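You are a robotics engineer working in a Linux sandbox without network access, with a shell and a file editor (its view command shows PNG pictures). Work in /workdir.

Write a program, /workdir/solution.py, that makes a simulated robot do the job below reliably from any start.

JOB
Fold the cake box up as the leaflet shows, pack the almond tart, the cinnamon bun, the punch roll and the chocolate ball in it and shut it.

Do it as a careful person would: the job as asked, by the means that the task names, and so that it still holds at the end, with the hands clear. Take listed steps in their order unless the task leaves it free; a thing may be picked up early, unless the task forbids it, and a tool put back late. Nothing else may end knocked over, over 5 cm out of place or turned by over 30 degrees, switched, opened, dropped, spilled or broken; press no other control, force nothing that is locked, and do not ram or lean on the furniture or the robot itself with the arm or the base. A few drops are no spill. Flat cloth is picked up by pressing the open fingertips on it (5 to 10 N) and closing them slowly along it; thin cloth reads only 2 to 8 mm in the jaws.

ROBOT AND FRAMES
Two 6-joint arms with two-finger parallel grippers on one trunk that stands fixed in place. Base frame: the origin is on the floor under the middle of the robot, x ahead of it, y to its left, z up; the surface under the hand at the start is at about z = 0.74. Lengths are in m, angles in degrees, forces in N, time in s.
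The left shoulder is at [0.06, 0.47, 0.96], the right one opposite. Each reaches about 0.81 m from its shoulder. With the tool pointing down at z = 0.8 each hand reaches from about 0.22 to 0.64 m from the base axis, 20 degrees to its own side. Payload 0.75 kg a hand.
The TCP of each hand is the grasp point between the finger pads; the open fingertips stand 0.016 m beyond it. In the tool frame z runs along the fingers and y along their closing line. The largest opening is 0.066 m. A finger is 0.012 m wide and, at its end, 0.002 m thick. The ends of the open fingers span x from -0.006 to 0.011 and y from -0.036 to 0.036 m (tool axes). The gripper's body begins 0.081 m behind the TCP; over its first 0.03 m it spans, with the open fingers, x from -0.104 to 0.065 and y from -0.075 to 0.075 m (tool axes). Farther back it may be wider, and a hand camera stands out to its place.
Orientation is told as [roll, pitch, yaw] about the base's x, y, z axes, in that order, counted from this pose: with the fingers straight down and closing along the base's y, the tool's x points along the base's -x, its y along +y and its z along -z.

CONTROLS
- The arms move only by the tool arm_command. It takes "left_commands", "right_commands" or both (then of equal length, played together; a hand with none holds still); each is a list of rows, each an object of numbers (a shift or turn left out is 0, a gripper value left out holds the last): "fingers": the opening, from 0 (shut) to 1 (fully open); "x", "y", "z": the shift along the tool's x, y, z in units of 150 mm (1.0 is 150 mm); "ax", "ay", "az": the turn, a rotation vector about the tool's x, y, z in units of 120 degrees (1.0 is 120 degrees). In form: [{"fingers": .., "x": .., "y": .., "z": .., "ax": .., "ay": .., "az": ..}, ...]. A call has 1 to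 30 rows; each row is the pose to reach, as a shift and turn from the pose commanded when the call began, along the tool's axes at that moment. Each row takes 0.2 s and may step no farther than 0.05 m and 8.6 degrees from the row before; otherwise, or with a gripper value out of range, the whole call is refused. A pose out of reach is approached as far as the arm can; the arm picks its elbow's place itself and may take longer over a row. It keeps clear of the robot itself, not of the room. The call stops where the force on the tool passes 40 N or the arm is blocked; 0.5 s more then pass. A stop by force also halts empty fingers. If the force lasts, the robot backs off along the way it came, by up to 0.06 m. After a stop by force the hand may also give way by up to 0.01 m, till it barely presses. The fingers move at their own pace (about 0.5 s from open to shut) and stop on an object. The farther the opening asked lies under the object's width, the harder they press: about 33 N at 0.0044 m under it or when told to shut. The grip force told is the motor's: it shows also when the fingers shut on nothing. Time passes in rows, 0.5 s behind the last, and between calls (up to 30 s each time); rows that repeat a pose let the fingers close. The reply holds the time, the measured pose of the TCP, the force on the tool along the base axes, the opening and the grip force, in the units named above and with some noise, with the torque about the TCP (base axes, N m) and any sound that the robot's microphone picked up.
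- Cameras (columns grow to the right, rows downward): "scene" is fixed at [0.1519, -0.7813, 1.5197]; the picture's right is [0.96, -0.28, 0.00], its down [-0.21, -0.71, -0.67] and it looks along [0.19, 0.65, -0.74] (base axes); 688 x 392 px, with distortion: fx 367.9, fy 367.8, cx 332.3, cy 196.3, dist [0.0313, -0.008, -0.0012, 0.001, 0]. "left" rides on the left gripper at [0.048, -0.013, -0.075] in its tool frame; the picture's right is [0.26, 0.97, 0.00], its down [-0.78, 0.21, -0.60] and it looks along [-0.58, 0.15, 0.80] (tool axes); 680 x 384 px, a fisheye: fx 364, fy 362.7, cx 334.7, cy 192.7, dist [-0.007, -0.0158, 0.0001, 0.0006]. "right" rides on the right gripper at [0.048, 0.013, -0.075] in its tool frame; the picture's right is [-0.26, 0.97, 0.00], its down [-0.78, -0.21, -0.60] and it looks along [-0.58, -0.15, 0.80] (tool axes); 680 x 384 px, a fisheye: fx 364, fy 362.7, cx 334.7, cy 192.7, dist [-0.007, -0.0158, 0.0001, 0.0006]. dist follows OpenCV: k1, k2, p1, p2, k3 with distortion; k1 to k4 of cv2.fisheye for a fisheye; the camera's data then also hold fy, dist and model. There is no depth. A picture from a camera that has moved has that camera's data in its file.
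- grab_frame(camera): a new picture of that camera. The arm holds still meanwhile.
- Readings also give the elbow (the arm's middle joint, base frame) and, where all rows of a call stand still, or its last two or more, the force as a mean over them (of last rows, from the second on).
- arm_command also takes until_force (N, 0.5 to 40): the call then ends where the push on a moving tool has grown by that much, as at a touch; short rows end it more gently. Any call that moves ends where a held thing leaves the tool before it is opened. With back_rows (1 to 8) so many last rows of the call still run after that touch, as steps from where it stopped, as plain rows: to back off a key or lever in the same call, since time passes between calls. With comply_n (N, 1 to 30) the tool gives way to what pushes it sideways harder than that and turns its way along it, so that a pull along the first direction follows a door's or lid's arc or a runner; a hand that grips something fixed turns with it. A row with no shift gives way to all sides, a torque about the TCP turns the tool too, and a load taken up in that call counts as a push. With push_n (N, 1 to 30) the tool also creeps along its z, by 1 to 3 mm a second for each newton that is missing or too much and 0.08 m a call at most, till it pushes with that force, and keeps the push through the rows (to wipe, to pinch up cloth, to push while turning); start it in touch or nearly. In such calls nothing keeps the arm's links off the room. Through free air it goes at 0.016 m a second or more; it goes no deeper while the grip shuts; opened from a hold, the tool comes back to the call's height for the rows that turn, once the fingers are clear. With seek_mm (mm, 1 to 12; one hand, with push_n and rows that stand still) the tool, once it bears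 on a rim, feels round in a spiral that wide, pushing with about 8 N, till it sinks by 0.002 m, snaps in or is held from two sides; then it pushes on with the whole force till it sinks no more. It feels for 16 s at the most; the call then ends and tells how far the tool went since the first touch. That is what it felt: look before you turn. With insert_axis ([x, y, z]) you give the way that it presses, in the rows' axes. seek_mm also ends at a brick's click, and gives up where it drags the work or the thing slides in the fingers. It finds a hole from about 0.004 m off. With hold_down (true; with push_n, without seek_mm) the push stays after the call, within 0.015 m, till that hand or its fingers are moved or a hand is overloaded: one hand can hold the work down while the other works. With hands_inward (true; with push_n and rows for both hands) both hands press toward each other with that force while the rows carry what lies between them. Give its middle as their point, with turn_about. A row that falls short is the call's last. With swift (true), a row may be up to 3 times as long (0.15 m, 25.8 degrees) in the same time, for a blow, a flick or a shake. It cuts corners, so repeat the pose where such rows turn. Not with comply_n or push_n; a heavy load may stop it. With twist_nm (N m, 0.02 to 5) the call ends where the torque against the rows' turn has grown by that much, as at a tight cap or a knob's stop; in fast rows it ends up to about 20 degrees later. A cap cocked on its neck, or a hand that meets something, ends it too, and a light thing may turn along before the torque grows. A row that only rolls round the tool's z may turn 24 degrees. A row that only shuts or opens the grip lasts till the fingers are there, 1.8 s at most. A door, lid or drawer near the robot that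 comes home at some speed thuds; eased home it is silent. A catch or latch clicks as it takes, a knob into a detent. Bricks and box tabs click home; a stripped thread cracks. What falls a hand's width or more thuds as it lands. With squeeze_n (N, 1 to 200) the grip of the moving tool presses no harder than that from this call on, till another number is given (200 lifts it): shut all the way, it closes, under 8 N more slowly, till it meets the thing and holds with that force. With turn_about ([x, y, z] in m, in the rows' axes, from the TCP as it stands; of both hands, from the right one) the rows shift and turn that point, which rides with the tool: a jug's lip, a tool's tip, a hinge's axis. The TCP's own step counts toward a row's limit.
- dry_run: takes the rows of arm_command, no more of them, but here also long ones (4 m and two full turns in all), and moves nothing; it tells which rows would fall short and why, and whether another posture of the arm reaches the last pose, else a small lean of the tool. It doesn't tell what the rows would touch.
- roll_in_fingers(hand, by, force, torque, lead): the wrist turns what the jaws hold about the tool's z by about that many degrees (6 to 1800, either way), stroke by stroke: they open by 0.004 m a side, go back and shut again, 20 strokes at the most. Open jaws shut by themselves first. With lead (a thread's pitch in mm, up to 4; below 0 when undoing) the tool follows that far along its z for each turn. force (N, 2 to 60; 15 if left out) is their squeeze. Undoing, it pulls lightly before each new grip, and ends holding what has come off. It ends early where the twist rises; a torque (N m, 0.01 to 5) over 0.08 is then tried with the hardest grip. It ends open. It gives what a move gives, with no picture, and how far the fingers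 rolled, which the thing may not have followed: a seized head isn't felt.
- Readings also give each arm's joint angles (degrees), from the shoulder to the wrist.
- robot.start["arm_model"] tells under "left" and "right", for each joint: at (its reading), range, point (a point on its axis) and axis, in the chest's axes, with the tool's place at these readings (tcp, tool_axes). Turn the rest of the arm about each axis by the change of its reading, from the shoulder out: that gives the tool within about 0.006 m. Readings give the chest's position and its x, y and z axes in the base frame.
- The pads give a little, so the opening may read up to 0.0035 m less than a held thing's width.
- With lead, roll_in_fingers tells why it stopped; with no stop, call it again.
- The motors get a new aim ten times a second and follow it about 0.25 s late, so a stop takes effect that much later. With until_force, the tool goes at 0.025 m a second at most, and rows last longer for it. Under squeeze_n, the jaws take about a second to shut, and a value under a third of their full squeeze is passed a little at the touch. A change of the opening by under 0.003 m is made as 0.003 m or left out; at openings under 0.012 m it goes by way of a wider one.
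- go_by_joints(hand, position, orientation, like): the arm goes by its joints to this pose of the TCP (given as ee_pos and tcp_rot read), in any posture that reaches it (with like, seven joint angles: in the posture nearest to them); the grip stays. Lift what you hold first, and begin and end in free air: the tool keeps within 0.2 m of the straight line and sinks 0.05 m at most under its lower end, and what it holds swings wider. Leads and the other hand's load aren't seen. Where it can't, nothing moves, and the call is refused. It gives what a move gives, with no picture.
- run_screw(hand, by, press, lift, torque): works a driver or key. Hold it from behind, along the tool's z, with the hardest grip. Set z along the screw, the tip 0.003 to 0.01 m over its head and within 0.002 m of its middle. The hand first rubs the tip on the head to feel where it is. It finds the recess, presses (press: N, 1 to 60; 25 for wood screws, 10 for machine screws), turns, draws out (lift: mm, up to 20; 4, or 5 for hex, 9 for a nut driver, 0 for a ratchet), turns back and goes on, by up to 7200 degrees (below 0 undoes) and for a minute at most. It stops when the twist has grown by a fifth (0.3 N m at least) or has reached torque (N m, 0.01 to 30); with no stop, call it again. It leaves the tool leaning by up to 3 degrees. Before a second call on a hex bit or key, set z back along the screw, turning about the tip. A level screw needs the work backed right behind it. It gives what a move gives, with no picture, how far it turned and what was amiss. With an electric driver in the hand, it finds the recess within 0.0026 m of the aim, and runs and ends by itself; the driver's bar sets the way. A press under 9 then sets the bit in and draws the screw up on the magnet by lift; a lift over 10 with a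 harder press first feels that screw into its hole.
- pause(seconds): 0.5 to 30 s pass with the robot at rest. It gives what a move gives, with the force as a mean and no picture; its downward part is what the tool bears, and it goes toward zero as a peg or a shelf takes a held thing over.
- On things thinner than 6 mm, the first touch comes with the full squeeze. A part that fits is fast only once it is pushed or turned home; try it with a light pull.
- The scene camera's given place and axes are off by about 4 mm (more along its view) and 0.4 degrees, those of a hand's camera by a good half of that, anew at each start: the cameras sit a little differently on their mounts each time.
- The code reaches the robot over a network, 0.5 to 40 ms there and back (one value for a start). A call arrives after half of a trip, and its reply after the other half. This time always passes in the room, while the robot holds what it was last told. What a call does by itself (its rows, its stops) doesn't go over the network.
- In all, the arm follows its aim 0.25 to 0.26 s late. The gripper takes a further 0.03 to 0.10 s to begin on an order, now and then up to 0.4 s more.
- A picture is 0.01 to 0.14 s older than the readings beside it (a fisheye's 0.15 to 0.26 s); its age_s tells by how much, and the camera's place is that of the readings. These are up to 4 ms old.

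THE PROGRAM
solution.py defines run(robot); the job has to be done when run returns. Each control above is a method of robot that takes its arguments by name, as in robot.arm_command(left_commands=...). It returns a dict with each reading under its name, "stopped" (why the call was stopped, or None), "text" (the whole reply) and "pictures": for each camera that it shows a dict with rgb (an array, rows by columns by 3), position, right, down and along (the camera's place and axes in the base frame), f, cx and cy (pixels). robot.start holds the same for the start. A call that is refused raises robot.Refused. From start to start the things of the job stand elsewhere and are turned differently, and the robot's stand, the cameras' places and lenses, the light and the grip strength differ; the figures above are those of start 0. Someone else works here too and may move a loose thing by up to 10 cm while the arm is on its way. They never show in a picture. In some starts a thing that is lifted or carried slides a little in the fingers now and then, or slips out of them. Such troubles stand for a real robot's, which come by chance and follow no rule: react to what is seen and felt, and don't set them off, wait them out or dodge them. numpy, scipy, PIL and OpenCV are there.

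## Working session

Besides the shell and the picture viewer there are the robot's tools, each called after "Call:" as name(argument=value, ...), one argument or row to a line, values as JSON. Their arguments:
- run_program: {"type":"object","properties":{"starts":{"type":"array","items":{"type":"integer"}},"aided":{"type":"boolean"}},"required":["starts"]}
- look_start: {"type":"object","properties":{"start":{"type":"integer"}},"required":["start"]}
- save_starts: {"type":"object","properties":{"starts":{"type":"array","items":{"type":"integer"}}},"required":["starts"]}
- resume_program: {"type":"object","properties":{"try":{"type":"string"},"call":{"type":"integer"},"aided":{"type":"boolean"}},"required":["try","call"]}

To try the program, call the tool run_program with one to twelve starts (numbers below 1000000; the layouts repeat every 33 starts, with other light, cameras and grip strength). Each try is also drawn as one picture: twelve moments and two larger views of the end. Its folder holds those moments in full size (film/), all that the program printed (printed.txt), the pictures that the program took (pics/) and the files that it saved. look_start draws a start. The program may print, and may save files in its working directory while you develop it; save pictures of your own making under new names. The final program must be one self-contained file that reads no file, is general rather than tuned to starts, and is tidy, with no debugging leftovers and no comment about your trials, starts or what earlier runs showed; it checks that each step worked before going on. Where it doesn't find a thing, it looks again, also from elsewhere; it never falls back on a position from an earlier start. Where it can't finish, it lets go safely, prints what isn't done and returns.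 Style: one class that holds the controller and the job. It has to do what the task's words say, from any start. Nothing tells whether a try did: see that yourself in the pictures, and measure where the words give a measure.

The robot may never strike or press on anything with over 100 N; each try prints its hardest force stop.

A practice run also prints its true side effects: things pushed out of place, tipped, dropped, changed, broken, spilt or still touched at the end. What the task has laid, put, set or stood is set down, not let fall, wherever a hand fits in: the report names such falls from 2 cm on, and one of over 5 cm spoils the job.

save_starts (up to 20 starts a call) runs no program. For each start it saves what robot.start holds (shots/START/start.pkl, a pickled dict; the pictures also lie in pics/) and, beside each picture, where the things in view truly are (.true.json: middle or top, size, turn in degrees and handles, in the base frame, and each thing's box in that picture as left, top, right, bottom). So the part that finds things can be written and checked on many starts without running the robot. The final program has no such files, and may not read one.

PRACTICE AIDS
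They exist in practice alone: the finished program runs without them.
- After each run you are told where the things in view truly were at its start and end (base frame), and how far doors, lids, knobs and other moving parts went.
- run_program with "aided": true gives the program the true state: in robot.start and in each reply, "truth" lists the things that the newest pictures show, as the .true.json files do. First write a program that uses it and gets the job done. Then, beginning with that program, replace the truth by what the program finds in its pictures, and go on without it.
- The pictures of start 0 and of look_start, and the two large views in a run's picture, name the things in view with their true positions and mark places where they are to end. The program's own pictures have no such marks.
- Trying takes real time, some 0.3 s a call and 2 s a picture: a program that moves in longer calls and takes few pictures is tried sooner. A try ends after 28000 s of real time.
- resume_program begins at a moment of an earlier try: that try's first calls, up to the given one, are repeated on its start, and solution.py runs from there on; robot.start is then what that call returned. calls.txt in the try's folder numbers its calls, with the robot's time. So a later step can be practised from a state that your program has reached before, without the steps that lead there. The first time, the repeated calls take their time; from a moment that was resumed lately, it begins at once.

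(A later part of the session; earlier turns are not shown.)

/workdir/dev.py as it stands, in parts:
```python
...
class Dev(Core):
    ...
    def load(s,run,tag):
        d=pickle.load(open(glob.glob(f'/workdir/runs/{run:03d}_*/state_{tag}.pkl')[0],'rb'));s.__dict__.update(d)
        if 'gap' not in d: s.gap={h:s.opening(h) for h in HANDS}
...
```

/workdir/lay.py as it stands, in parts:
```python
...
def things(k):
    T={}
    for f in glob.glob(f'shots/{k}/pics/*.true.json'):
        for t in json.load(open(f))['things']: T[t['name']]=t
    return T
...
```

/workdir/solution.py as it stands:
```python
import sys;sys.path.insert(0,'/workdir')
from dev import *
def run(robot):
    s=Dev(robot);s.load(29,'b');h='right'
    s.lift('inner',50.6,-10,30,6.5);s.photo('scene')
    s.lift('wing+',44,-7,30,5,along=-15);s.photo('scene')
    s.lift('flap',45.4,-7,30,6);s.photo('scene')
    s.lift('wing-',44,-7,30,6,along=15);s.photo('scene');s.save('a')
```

View /workdir/start0/pics/000_scene.png

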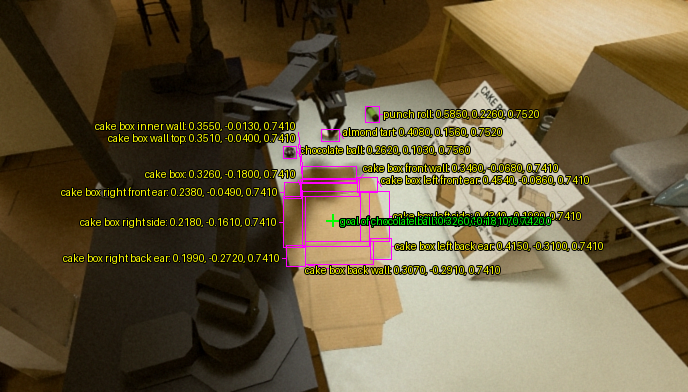

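```bash
cd /workdir && grep -l "squeeze_n=[0-9]" runs/*/solution.py | head -20; grep -n "squeeze_n" runs/*/solution.py | cut -c1-220 | head -30; grep -l push_n runs/*/solution.py; cat lay.py; python3 - <<'E'
import json,glob
f=glob.glob('shots/12/pics/*scene*.true.json')[0]
d=json.load(open(f))
print(type(d))
for t in (d if isinstance(d,list) else d['things']): print({k:v for k,v in t.items()})
E
```

```text
runs/009_start12/solution.py
runs/010_start12/solution.py
runs/011_start12/solution.py
runs/013_start12/solution.py
runs/014_start12/solution.py
runs/015_start12/solution.py
runs/016_start12/solution.py
runs/017_start12/solution.py
runs/019_start12/solution.py
runs/009_start12/solution.py:11:    s.move(h,[pose(73,0,-2,61)],wait=3,squeeze_n=4);s.show('squeeze');s.photo(h)
runs/010_start12/solution.py:11:    s.move(h,[pose(73,-2,-0.8,62,0)],wait=6,squeeze_n=3);s.show('squeeze');s.photo(h)
runs/011_start12/solution.py:11:        s.move(h,[pose(72,40,roll0,66)],squeeze_n=200);print(s.refit(),s.x[BOX:BOX+3])
runs/013_start12/solution.py:12:        s.move(h,[pose(73,z,roll0,66)],wait=1,squeeze_n=4);s.show('down')
runs/014_start12/solution.py:14:    s.move(h,[pose(73,z,3,61,0)],wait=1,squeeze_n=4);s.show('force');s.save('force')
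runs/015_start12/solution.py:10:    s.move(h,[pose(73,30,25,66)],wait=2,squeeze_n=200)
runs/015_start12/solution.py:12:        s.move(h,[pose(73,30,roll0,66)],squeeze_n=200);s.refit();
runs/015_start12/solution.py:17:        s.move(h,[pose(73,z,3,op,0)],wait=1,squeeze_n=6);s.show('force')
runs/016_start12/solution.py:10:    s.move(h,[pose(73,30,25,66)],wait=2,squeeze_n=200)
runs/016_start12/solution.py:12:        s.move(h,[pose(73,30,roll0,66)],squeeze_n=200);s.refit();
runs/016_start12/solution.py:17:        s.move(h,[pose(73,z,3,op,0)],wait=1,squeeze_n=6);s.show('force')
runs/017_start12/solution.py:11:        s.move(h,[pose(76,z,44,op)],wait=1,squeeze_n=200);s.show(f'open {op}')
runs/019_start12/solution.py:9:        s.move(h,[pose(d,20,roll0,wide),pose(d,6,roll0,wide)],squeeze_n=200);s.trim(h)
runs/019_start12/solution.py:12:        if mode: s.move(h,[pose(d,2,45,wide-5,0)],spin=spin,press=F,squeeze_n=mode)
runs/019_start12/solution.py:15:        s.move(h,[pose(d,2,45,66)],press=F,wait=1,squeeze_n=200);s.move(h,[pose(d,2,0,66)],press=F);s.move(h,[pose(d,50,0,66)])
import json,glob,numpy as np,cv2
from core import *
def things(k):
    T={}
    for f in glob.glob(f'shots/{k}/pics/*.true.json'):
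        for t in json.load(open(f))['things']: T[t['name']]=t
    return T
if __name__=='__main__':
  ims=[]
  for k in range(33):
    T=things(k);im=np.full((300,200,3),255,np.uint8)
    P=lambda p:(int(p[0]/4.5),int(120-p[1]/4.5))
    b=T.get('cake box')
    if b:
        x=np.zeros(SIZE);x[BOX:BOX+3]=[b['centre'][0]*1000,b['centre'][1]*1000,b['yaw']];F=panel_frames(x)
        for n in NAMES: cv2.polylines(im,[np.int32([P(F[n][0]@[*c,0]+F[n][1]) for c in PANELS[n][3]])],True,(0,100,200))
    for n,t in T.items():
        if n in('almond tart','cinnamon bun','punch roll','chocolate ball'): cv2.circle(im,P(np.array(t['centre'])*1000),6,(0,0,255),-1)
        elif 'leaflet' in n or not n.startswith('cake'):
            if 'centre' not in t: continue
            c=np.array(t['centre'])*1000;R=turn(EZ,t['yaw']);sx,sy=np.array(t['size'][:2])*500
            cv2.polylines(im,[np.int32([P(c+R@[a*sx,d*sy,0]) for a,d in((1,1),(1,-1),(-1,-1),(-1,1))])],True,(0,150,0) if 'leaflet' in n else (255,0,255))
    for s in(1,-1): cv2.circle(im,P((60,470*s)),int(600/4.5),(200,150,150))
    cv2.line(im,P((180,600)),P((180,-600)),(0,0,0));cv2.putText(im,str(k),(2,14),0,.5,(0,0,0));cv2.rectangle(im,(0,0),(199,299),(0,0,0))
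    ims.append(im)
  from mont import mont
  mont(ims,9,'v/a.png')
<class 'dict'>
{'name': 'cake box', 'centre': [0.43, -0.204, 0.741], 'size': [0.167, 0.174, 0.002], 'yaw': 166.0, 'tilt': 0, 'foot_top_z': [0.74, 0.742], 'box': [299, 165, 389, 229]}
{'name': 'almond tart', 'centre': [0.461, 0.078, 0.752], 'size': [0.059, 0.044, 0.024], 'yaw': -9.0, 'tilt': 0, 'foot_top_z': [0.74, 0.764], 'box': [299, 108, 322, 124]}
{'name': 'cake box inside', 'top': [0.43, -0.205, 0.742], 'size': [0.141, 0.141], 'yaw': 166.0}
{'name': 'cinnamon bun', 'centre': [0.375, 0.073, 0.753], 'size': [0.054, 0.053, 0.026], 'yaw': 63.0, 'tilt': 0, 'foot_top_z': [0.74, 0.765], 'box': [267, 116, 289, 134]}
{'name': 'punch roll', 'centre': [0.327, 0.167, 0.752], 'size': [0.068, 0.025, 0.025], 'yaw': -82.0, 'tilt': 0, 'foot_top_z': [0.74, 0.765], 'box': [241, 98, 259, 120]}
{'name': 'chocolate ball', 'centre': [0.531, 0.148, 0.756], 'size': [0.039, 0.038, 0.032], 'yaw': -118.0, 'tilt': 0, 'foot_top_z': [0.74, 0.772], 'box': [319, 92, 333, 103]}
{'name': 'cake box right side', 'centre': [0.324, -0.177, 0.741], 'moves': 'turns', 'axis': [0.24, 0.97, 0.0], 'pivot': [0.349, -0.184, 0.741], 'now': -0.0, 'shut_open': [90.0, 0.0], 'box': [276, 172, 306, 231]}
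{'name': 'cake box front wall', 'centre': [0.457, -0.094, 0.741], 'moves': 'turns', 'axis': [0.97, -0.24, 0.0], 'pivot': [0.451, -0.119, 0.741], 'now': -0.0, 'shut_open': [90.0, 0.0], 'box': [296, 150, 371, 171]}
{'name': 'cake box right front ear', 'centre': [0.351, -0.067, 0.741], 'handles': [[0.361, -0.046, 0.741]], 'moves': 'turns', 'axis': [0.97, -0.24, 0.0], 'pivot': [0.344, -0.095, 0.741], 'now': -0.0, 'shut_open': [90.0, 0.0], 'box': [275, 155, 298, 174]}
{'name': 'cake box back wall', 'centre': [0.403, -0.314, 0.741], 'moves': 'turns', 'axis': [-0.97, 0.24, 0.0], 'pivot': [0.409, -0.288, 0.741], 'now': -0.0, 'shut_open': [90.0, 0.0], 'box': [306, 220, 395, 250]}
{'name': 'cake box right back ear', 'centre': [0.297, -0.287, 0.741], 'handles': [[0.296, -0.308, 0.741]], 'moves': 'turns', 'axis': [-0.97, 0.24, 0.0], 'pivot': [0.303, -0.26, 0.741], 'now': 0.0, 'shut_open': [90.0, 0.0], 'box': [281, 228, 308, 253]}
{'name': 'cake box wall top', 'centre': [0.464, -0.066, 0.741], 'moves': 'turns', 'axis': [0.97, -0.24, 0.0], 'pivot': [0.463, -0.069, 0.741], 'now': -0.0, 'shut_open': [90.0, 0.0], 'box': [298, 149, 367, 156]}
{'name': 'cake box left side', 'centre': [0.536, -0.23, 0.741], 'moves': 'turns', 'axis': [-0.24, -0.97, 0.0], 'pivot': [0.511, -0.224, 0.741], 'now': -0.0, 'shut_open': [90.0, 0.0], 'box': [372, 163, 414, 220]}
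{'name': 'cake box inner wall', 'centre': [0.471, -0.039, 0.741], 'handles': [[0.475, -0.022, 0.741]], 'moves': 'turns', 'axis': [0.97, -0.24, 0.0], 'pivot': [0.465, -0.064, 0.741], 'now': -0.0, 'shut_open': [90.0, 0.0], 'box': [297, 136, 366, 155]}
{'name': 'cake box left front ear', 'centre': [0.563, -0.119, 0.741], 'handles': [[0.559, -0.095, 0.741]], 'moves': 'turns', 'axis': [0.97, -0.24, 0.0], 'pivot': [0.557, -0.148, 0.741], 'now': -0.0, 'shut_open': [90.0, 0.0], 'box': [368, 147, 393, 165]}
{'name': 'cake box left back ear', 'centre': [0.509, -0.339, 0.741], 'handles': [[0.494, -0.357, 0.741]], 'moves': 'turns', 'axis': [-0.97, 0.24, 0.0], 'pivot': [0.516, -0.312, 0.741], 'now': 0.0, 'shut_open': [90.0, 0.0], 'box': [389, 217, 418, 241]}
```

```bash
cd /workdir && for r in 011 012 013 014 015; do echo == $r; head -c 1500 runs/${r}_*/printed.txt; done
```

```text
== 011
--- -1.4 -2 60 6
0.968421052631579 [ 430.4 -204.   166. ]
[38] near: tips [137.6   1.4   5.9] [71.7  1.2  7.6] op 66.0 F [3.2, 5.3, -4.8] g 0.1 | box [ 430. -204.  741.] 166.0 0 {} 
[39] down: tips [136.1  -0.9   1.4] [70.6 -0.8  3.3] op 65.5 F [-8.0, -6.0, 12.7] g 0.1 | box [ 430. -204.  741.] 166.0 0 {} 
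[40] squeeze: tips [133.   -1.7   1.8] [72.3 -1.6  3.5] op 60.7 F [-9.4, -6.4, 13.7] g 4.4 | box [ 433. -204.  741.] 166.0 0 {'side+': 0.6} 
[41] roll 6: tips [132.2  -1.5   9.6] [72.  -1.6  3.5] op 60.5 F [-6.9, -6.6, 11.6] g 3.1 | box [ 433. -203.  741.] 166.0 0 {'side+': 9.3} 
[42] open: tips [136.   -2.4  10.1] [70.3 -2.3  3.7] op 66.0 F [4.3, 4.3, 1.8] g 0.1 | box [ 435. -203.  741.] 166.0 0 {} 
[43] up: tips [138.3  -0.4  40.5] [72.3 -0.2 40.3] op 66.0 F [5.4, 4.6, -3.2] g 0.0 | box [ 434. -204.  741.] 166.0 0 {} 
[44] flat: tips [119.3   0.5  40.6] [53.3  0.2 40.7] op 66.0 F [-1.1, 0.5, -4.6] g 0.0 | box [ 434. -204.  741.] 166.0 0 {} 
--- -1.8 -4 60 6
0.978021978021978 [ 434.6 -203.9  165.8]
[52] near: tips [137.8  -1.2   6.8] [71.8 -0.5  9. ] op 66.0 F [-2.0, -3.6, 1.1] g 0.1 | box [ 434. -204.  741.] 166.0 0 {} 
[53] down: tips [137.9  -1.    1.2] [72.  -0.9  3.3] op 66.0 F [-9.5, -10.8, 21.1] g 0.0 | box [ 434. -204.  741.] 166.0 0 {} 
[54] squeeze: tips [136.   -1.8   1.1] [74.6 -2.2  3. ] op 61.4 F [-10.1, -7.5, 17.6] g 4.7 | box [ 434. -202.  741.] 166.0 0 {} 
[55] roll 6: tips [133.8  -3.2   9.3] [73.5 -3.8  3.3] op 60.6 F [-8.7, -5.9, 15.6] g 2.4 | box [ 436== 012
[35] near: tips [138.4   1.    6.1] [72.4  1.   7.8] op 66.0 F [-0.4, 0.1, -4.2] g 0.1 | box [ 430. -204.  741.] 166.0 0 {} 
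[36] down: tips [136.9  -1.3   1.4] [70.9 -1.1  3.5] op 66.0 F [-5.6, -6.8, 17.5] g 0.0 | box [ 430. -204.  741.] 166.0 0 {} 
[37] squeeze: tips [134.   -2.3   1.4] [72.9 -2.2  3.4] op 61.2 F [-8.4, -6.0, 15.7] g 7.3 | box [ 431. -204.  741.] 166.0 0 {} 
[38] roll 10: tips [132.1  -2.5  13.7] [72.4 -2.7  3.5] op 60.5 F [-7.4, -4.7, 12.6] g 4.5 | box [ 432. -203.  741.] 166.0 0 {'side+': 14.0} 
[39] roll 20: tips [127.7  -2.4  23.6] [72.7 -2.5  3.9] op 58.4 F [-7.5, -5.5, 11.4] g 0.0 | box [ 432. -203.  741.] 166.0 0 {'side+': 3.8} 
[40] roll 30: tips [123.2  -2.6  32.7] [72.5 -2.7  3.7] op 58.4 F [-5.3, -4.0, 10.4] g 0.0 | box [ 432. -203.  741.] 166.0 0 {'side+': 3.8} 
[41] roll 40: tips [117.4  -2.2  41.4] [72.7 -2.6  4.1] op 58.2 F [-5.8, -3.8, 10.2] g 0.1 | box [ 432. -203.  741.] 166.0 0 {'side+': 3.8} 
[42] more: tips [115.3  -2.1  39.1] [73.5 -2.5  4. ] op 54.6 F [-4.7, -2.8, 8.7] g 0.1 | box [ 431. -203.  741.] 166.0 0 {'side+': 3.8} 
[43] roll 48: tips [109.8  -1.6  44.8] [73.4 -2.3  4.2] op 54.5 F [-5.8, -3.5, 8.3] g 0.0 | box [ 431. -203.  741.] 166.0 0 {'side+': 3.8} 
[45] open: tips [116.7  -2.6  53.1] [73.4 -2.6  4.7] op 65.0 F [7.7, 4.5, 0.1] g 0.1 | box [ 431. -203.  741.] 166.0 0 {'side+': 3.8} 
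[46] later: tips [116.7  -2.6  53.1] [73.4 -2.6  4.7] op 65.0 F [7.0, 4.5, 1.4] g 0.2 | box [ 431. -203.  741.] 166.0 0 {'side+': 3.8} 
[47] ba== 013
[35] near: tips [138.4   1.    6.1] [72.4  1.   7.8] op 66.0 F [-0.4, 0.1, -4.2] g 0.1 | box [ 430. -204.  741.] 166.0 0 {} 
[36] down: tips [136.9  -1.2   1.5] [71.  -1.   3.5] op 66.0 F [-6.5, -7.5, 17.9] g 0.0 | box [ 430. -204.  741.] 166.0 0 {} 
[37] squeeze: tips [135.4  -2.3   1.3] [72.1 -2.5  3.3] op 63.4 F [-6.7, -4.3, 17.1] g 4.0 | box [ 430. -202.  741.] 166.0 0 {} 
[38] roll 14: tips [122.1  -3.   14.7] [76.3 -3.1  3.6] op 47.1 F [-3.8, -2.7, 5.9] g 0.1 | box [ 428. -201.  741.] 167.0 0 {} 
[39] open: tips [136.4  -4.9  19.3] [72.4 -5.   3.8] op 65.8 F [4.9, 4.2, 1.3] g 0.1 | box [ 432. -200.  741.] 167.0 0 {} 
[40] back: tips [140.3   0.5  10.2] [74.3  0.5 10. ] op 66.0 F [5.3, 5.3, -4.4] g 0.0 | box [ 431. -202.  741.] 167.0 0 {} 
[43] down: tips [137.4   0.4   1.6] [71.9  1.   3.4] op 65.6 F [-2.5, -3.8, 18.2] g 0.1 | box [ 431. -202.  741.] 167.0 0 {} 
[44] squeeze: tips [133.2  -1.    1.4] [72.3 -0.6  3.3] op 60.9 F [-7.9, -7.4, 15.6] g 2.5 | box [ 433. -201.  741.] 167.0 0 {} 
[45] roll 25: tips [115.6  -1.5  19.9] [81.4 -1.2  4.1] op 37.6 F [-5.4, -3.7, 4.0] g 0.1 | box [ 433. -199.  741.] 167.0 0 {} 
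[46] open: tips [134.2  -4.8  31.6] [75.5 -4.6  3.9] op 64.9 F [4.4, 3.3, 2.1] g 0.1 | box [ 439. -197.  741.] 167.0 0 {} 
[47] back: tips [139.   -0.9  10.1] [73.4 -0.5  9.7] op 65.6 F [5.3, 3.9, -4.0] g 0.1 | box [ 440. -199.  741.] 167.0 0 {} 
[50] down: tips [137.5  -3.    1.4] [72.3 -2.4  3.3] op 65.2 F [-8.8, -9.5, 17.4] g 0.1 | box [ 444. -197.  741.] 1== 014
[35] near: tips [138.6  -0.5   6.2] [72.7 -1.   7.9] op 66.0 F [4.1, 4.6, -4.4] g 0.0 | box [ 430. -204.  741.] 166.0 0 {} 
[36] down: tips [137.8  -1.7   1.5] [71.9 -1.7  3.5] op 65.9 F [-8.9, -11.0, 22.1] g 0.1 | box [ 430. -204.  741.] 166.0 0 {} 
[37] squeeze: tips [134.5  -3.    1.5] [73.4 -3.2  3.2] op 61.1 F [-9.7, -6.7, 19.9] g 6.6 | box [ 431. -203.  741.] 166.0 0 {} 
[38] roll 3: tips [134.   -3.5   6.3] [73.2 -3.7  3.5] op 60.9 F [-8.8, -6.4, 17.4] g 6.5 | box [ 431. -202.  741.] 166.0 0 {'side+': 5.4} 
[39] force: tips [133.5  -3.9   6.5] [72.5 -4.2  3.4] op 61.1 F [-8.3, -5.2, 18.5] g 3.9 | box [ 432. -202.  741.] 166.0 0 {'side+': 5.7} 
checkpoint force 39
[40] roll 6: tips [133.2  -4.1   9.4] [72.6 -4.3  3.2] op 60.9 F [-7.6, -5.7, 18.1] g 3.6 | box [ 432. -202.  741.] 166.0 0 {'side+': 9.1} 
[41] roll 9: tips [132.7  -4.1  12.4] [72.7 -4.4  3.3] op 60.7 F [-9.0, -6.8, 18.9] g 2.6 | box [ 432. -202.  741.] 166.0 0 {'side+': 12.5} 
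[42] roll 12: tips [131.8  -3.9  15.4] [72.5 -4.2  3.2] op 60.5 F [-9.0, -7.1, 19.4] g 3.3 | box [ 432. -202.  741.] 166.0 0 {'side+': 16.0} 
[43] roll 16: tips [126.   -4.2  18.5] [73.1 -4.4  3.6] op 55.0 F [-5.9, -5.3, 15.3] g 0.1 | box [ 432. -201.  741.] 166.0 0 {'side+': 3.3} 
[44] roll 20: tips [112.3  -4.7  16.7] [76.2 -4.8  3.8] op 38.4 F [0.8, -1.5, 7.7] g 0.1 | box [ 430. -200.  741.] 166.0 0 {'side+': 3.3} 
[45] roll 25: tips [95.1 -4.5 10.3] [81.  -4.6  3.7] op 15.5 F [-3.1, -2.2, 9.2] g 0.0 | box [ 427. -199.  741.] 167.0== 015
[57] near: tips [138.7  -1.4   6.7] [72.7 -1.1  8.1] op 66.0 F [5.1, 4.1, -3.5] g 0.0 | box [ 433. -199.  741.] 166.0 0 {'side+': 3.3} 
[58] down: tips [137.9  -2.1   1.9] [72.2 -1.7  3.6] op 65.7 F [-0.4, 1.4, 3.6] g 0.0 | box [ 433. -199.  741.] 166.0 0 {'side+': 3.3} stopped in row 2 (right hand): the force on the tool passed its limit at 40 N (the readings are from after the stop); the commanded pose is now the measured one
[59] squeeze: tips [134.1  -1.7   2.1] [75.4 -2.   3.7] op 58.7 F [-1.3, -1.1, 1.1] g 0.0 | box [ 434. -199.  741.] 166.0 0 {'side+': 3.4} 
[60] force: tips [124.4  -2.9   7.4] [84.7 -3.4  5.5] op 39.7 F [0.4, 0.0, 1.9] g 0.1 | box [ 435. -200.  741.] 166.0 0 {'side+': 3.3} 
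[61] roll 8: tips [106.4  -1.9   8.7] [81.8 -2.   5.3] op 24.8 F [-4.9, -4.1, 3.4] g 0.1 | box [ 435. -200.  741.] 166.0 0 {'side+': 3.3} 
checkpoint up0 61
[62] open: tips [140.7  -0.7  26. ] [75.8 -1.  16.9] op 65.6 F [5.3, 4.3, -3.9] g 0.1 | box [ 436. -200.  741.] 166.0 0 {'side+': 3.3} 
[69] near: tips [139.    0.3   6.6] [73.5 -0.4  7.7] op 65.6 F [4.4, 3.4, -2.9] g 0.0 | box [ 436. -200.  741.] 166.0 0 {'side+': 3.3} 
[70] down: tips [137.5  -4.    5.5] [71.9 -4.8  7.6] op 65.6 F [0.7, -0.8, 3.9] g 0.1 | box [ 436. -200.  741.] 166.0 0 {'side+': 3.3} 
[71] squeeze: tips [133.8  -2.8   4.6] [75.2 -3.5  6.2] op 58.6 F [-2.2, -1.3, 2.1] g 0.2 | box [ 438. -201.  741.] 166.0 0 {'side+': 3.3} 
[72] force: tips [129.2   0.3   8.5] [83.5 -0.4  6.2] op 45.8 F [-5.3, -3.2, 3.0] g 0.3
```

```bash
cd /workdir && python3 lay.py && python3 - <<'E'
from lay import *
for k in range(33):
    T=things(k);b=T.get('cake box');L=[t for n,t in T.items() if 'leaflet' in n]
    print(k,b and (b['centre'][:2],b['yaw']),L and (L[0]['centre'],L[0]['yaw']),[n for n in T if not n.startswith('cake') and n not in('almond tart','cinnamon bun','punch roll','chocolate ball') and 'leaflet' not in n])
E
```

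```text
0 ([0.326, -0.18], 170.0) [] []
1 ([0.372, -0.16], 165.0) [] []
2 ([0.383, -0.293], 131.0) ([0.525, -0.481, 0.873], -136.0) []
3 ([0.319, -0.183], 137.0) ([0.493, -0.472, 0.873], -126.0) []
4 ([0.503, -0.203], -179.0) [] []
5 ([0.353, -0.17], 149.0) [] []
6 ([0.323, -0.163], -166.0) [] []
7 ([0.391, -0.015], 149.0) [] []
8 ([0.354, -0.041], 175.0) [] []
9 ([0.343, -0.079], -152.0) [] []
10 ([0.36, -0.033], 150.0) [] []
11 ([0.41, -0.125], 150.0) [] []
12 ([0.43, -0.204], 166.0) [] []
13 ([0.35, -0.092], 177.0) [] []
14 ([0.44, -0.296], 156.0) [] []
15 ([0.353, -0.16], -158.0) [] []
16 ([0.271, -0.208], -168.0) [] []
17 ([0.354, -0.069], 173.0) [] []
18 ([0.345, -0.104], -148.0) [] []
19 ([0.378, -0.213], 161.0) [] []
20 ([0.43, -0.219], 167.0) [] []
21 ([0.373, -0.157], -169.0) [] []
22 ([0.339, -0.139], 178.0) [] []
23 ([0.309, -0.1], 127.0) [] []
24 ([0.452, -0.161], 175.0) [] []
25 ([0.382, -0.135], -169.0) [] []
26 ([0.455, -0.099], -179.0) [] []
27 ([0.31, -0.11], -177.0) [] []
28 ([0.349, -0.249], 167.0) [] []
29 ([0.393, -0.247], -138.0) [] []
30 ([0.333, -0.13], 138.0) [] []
31 ([0.424, -0.147], -171.0) ([0.691, -0.032, 0.873], -81.0) []
32 ([0.39, -0.216], -164.0) [] []
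```

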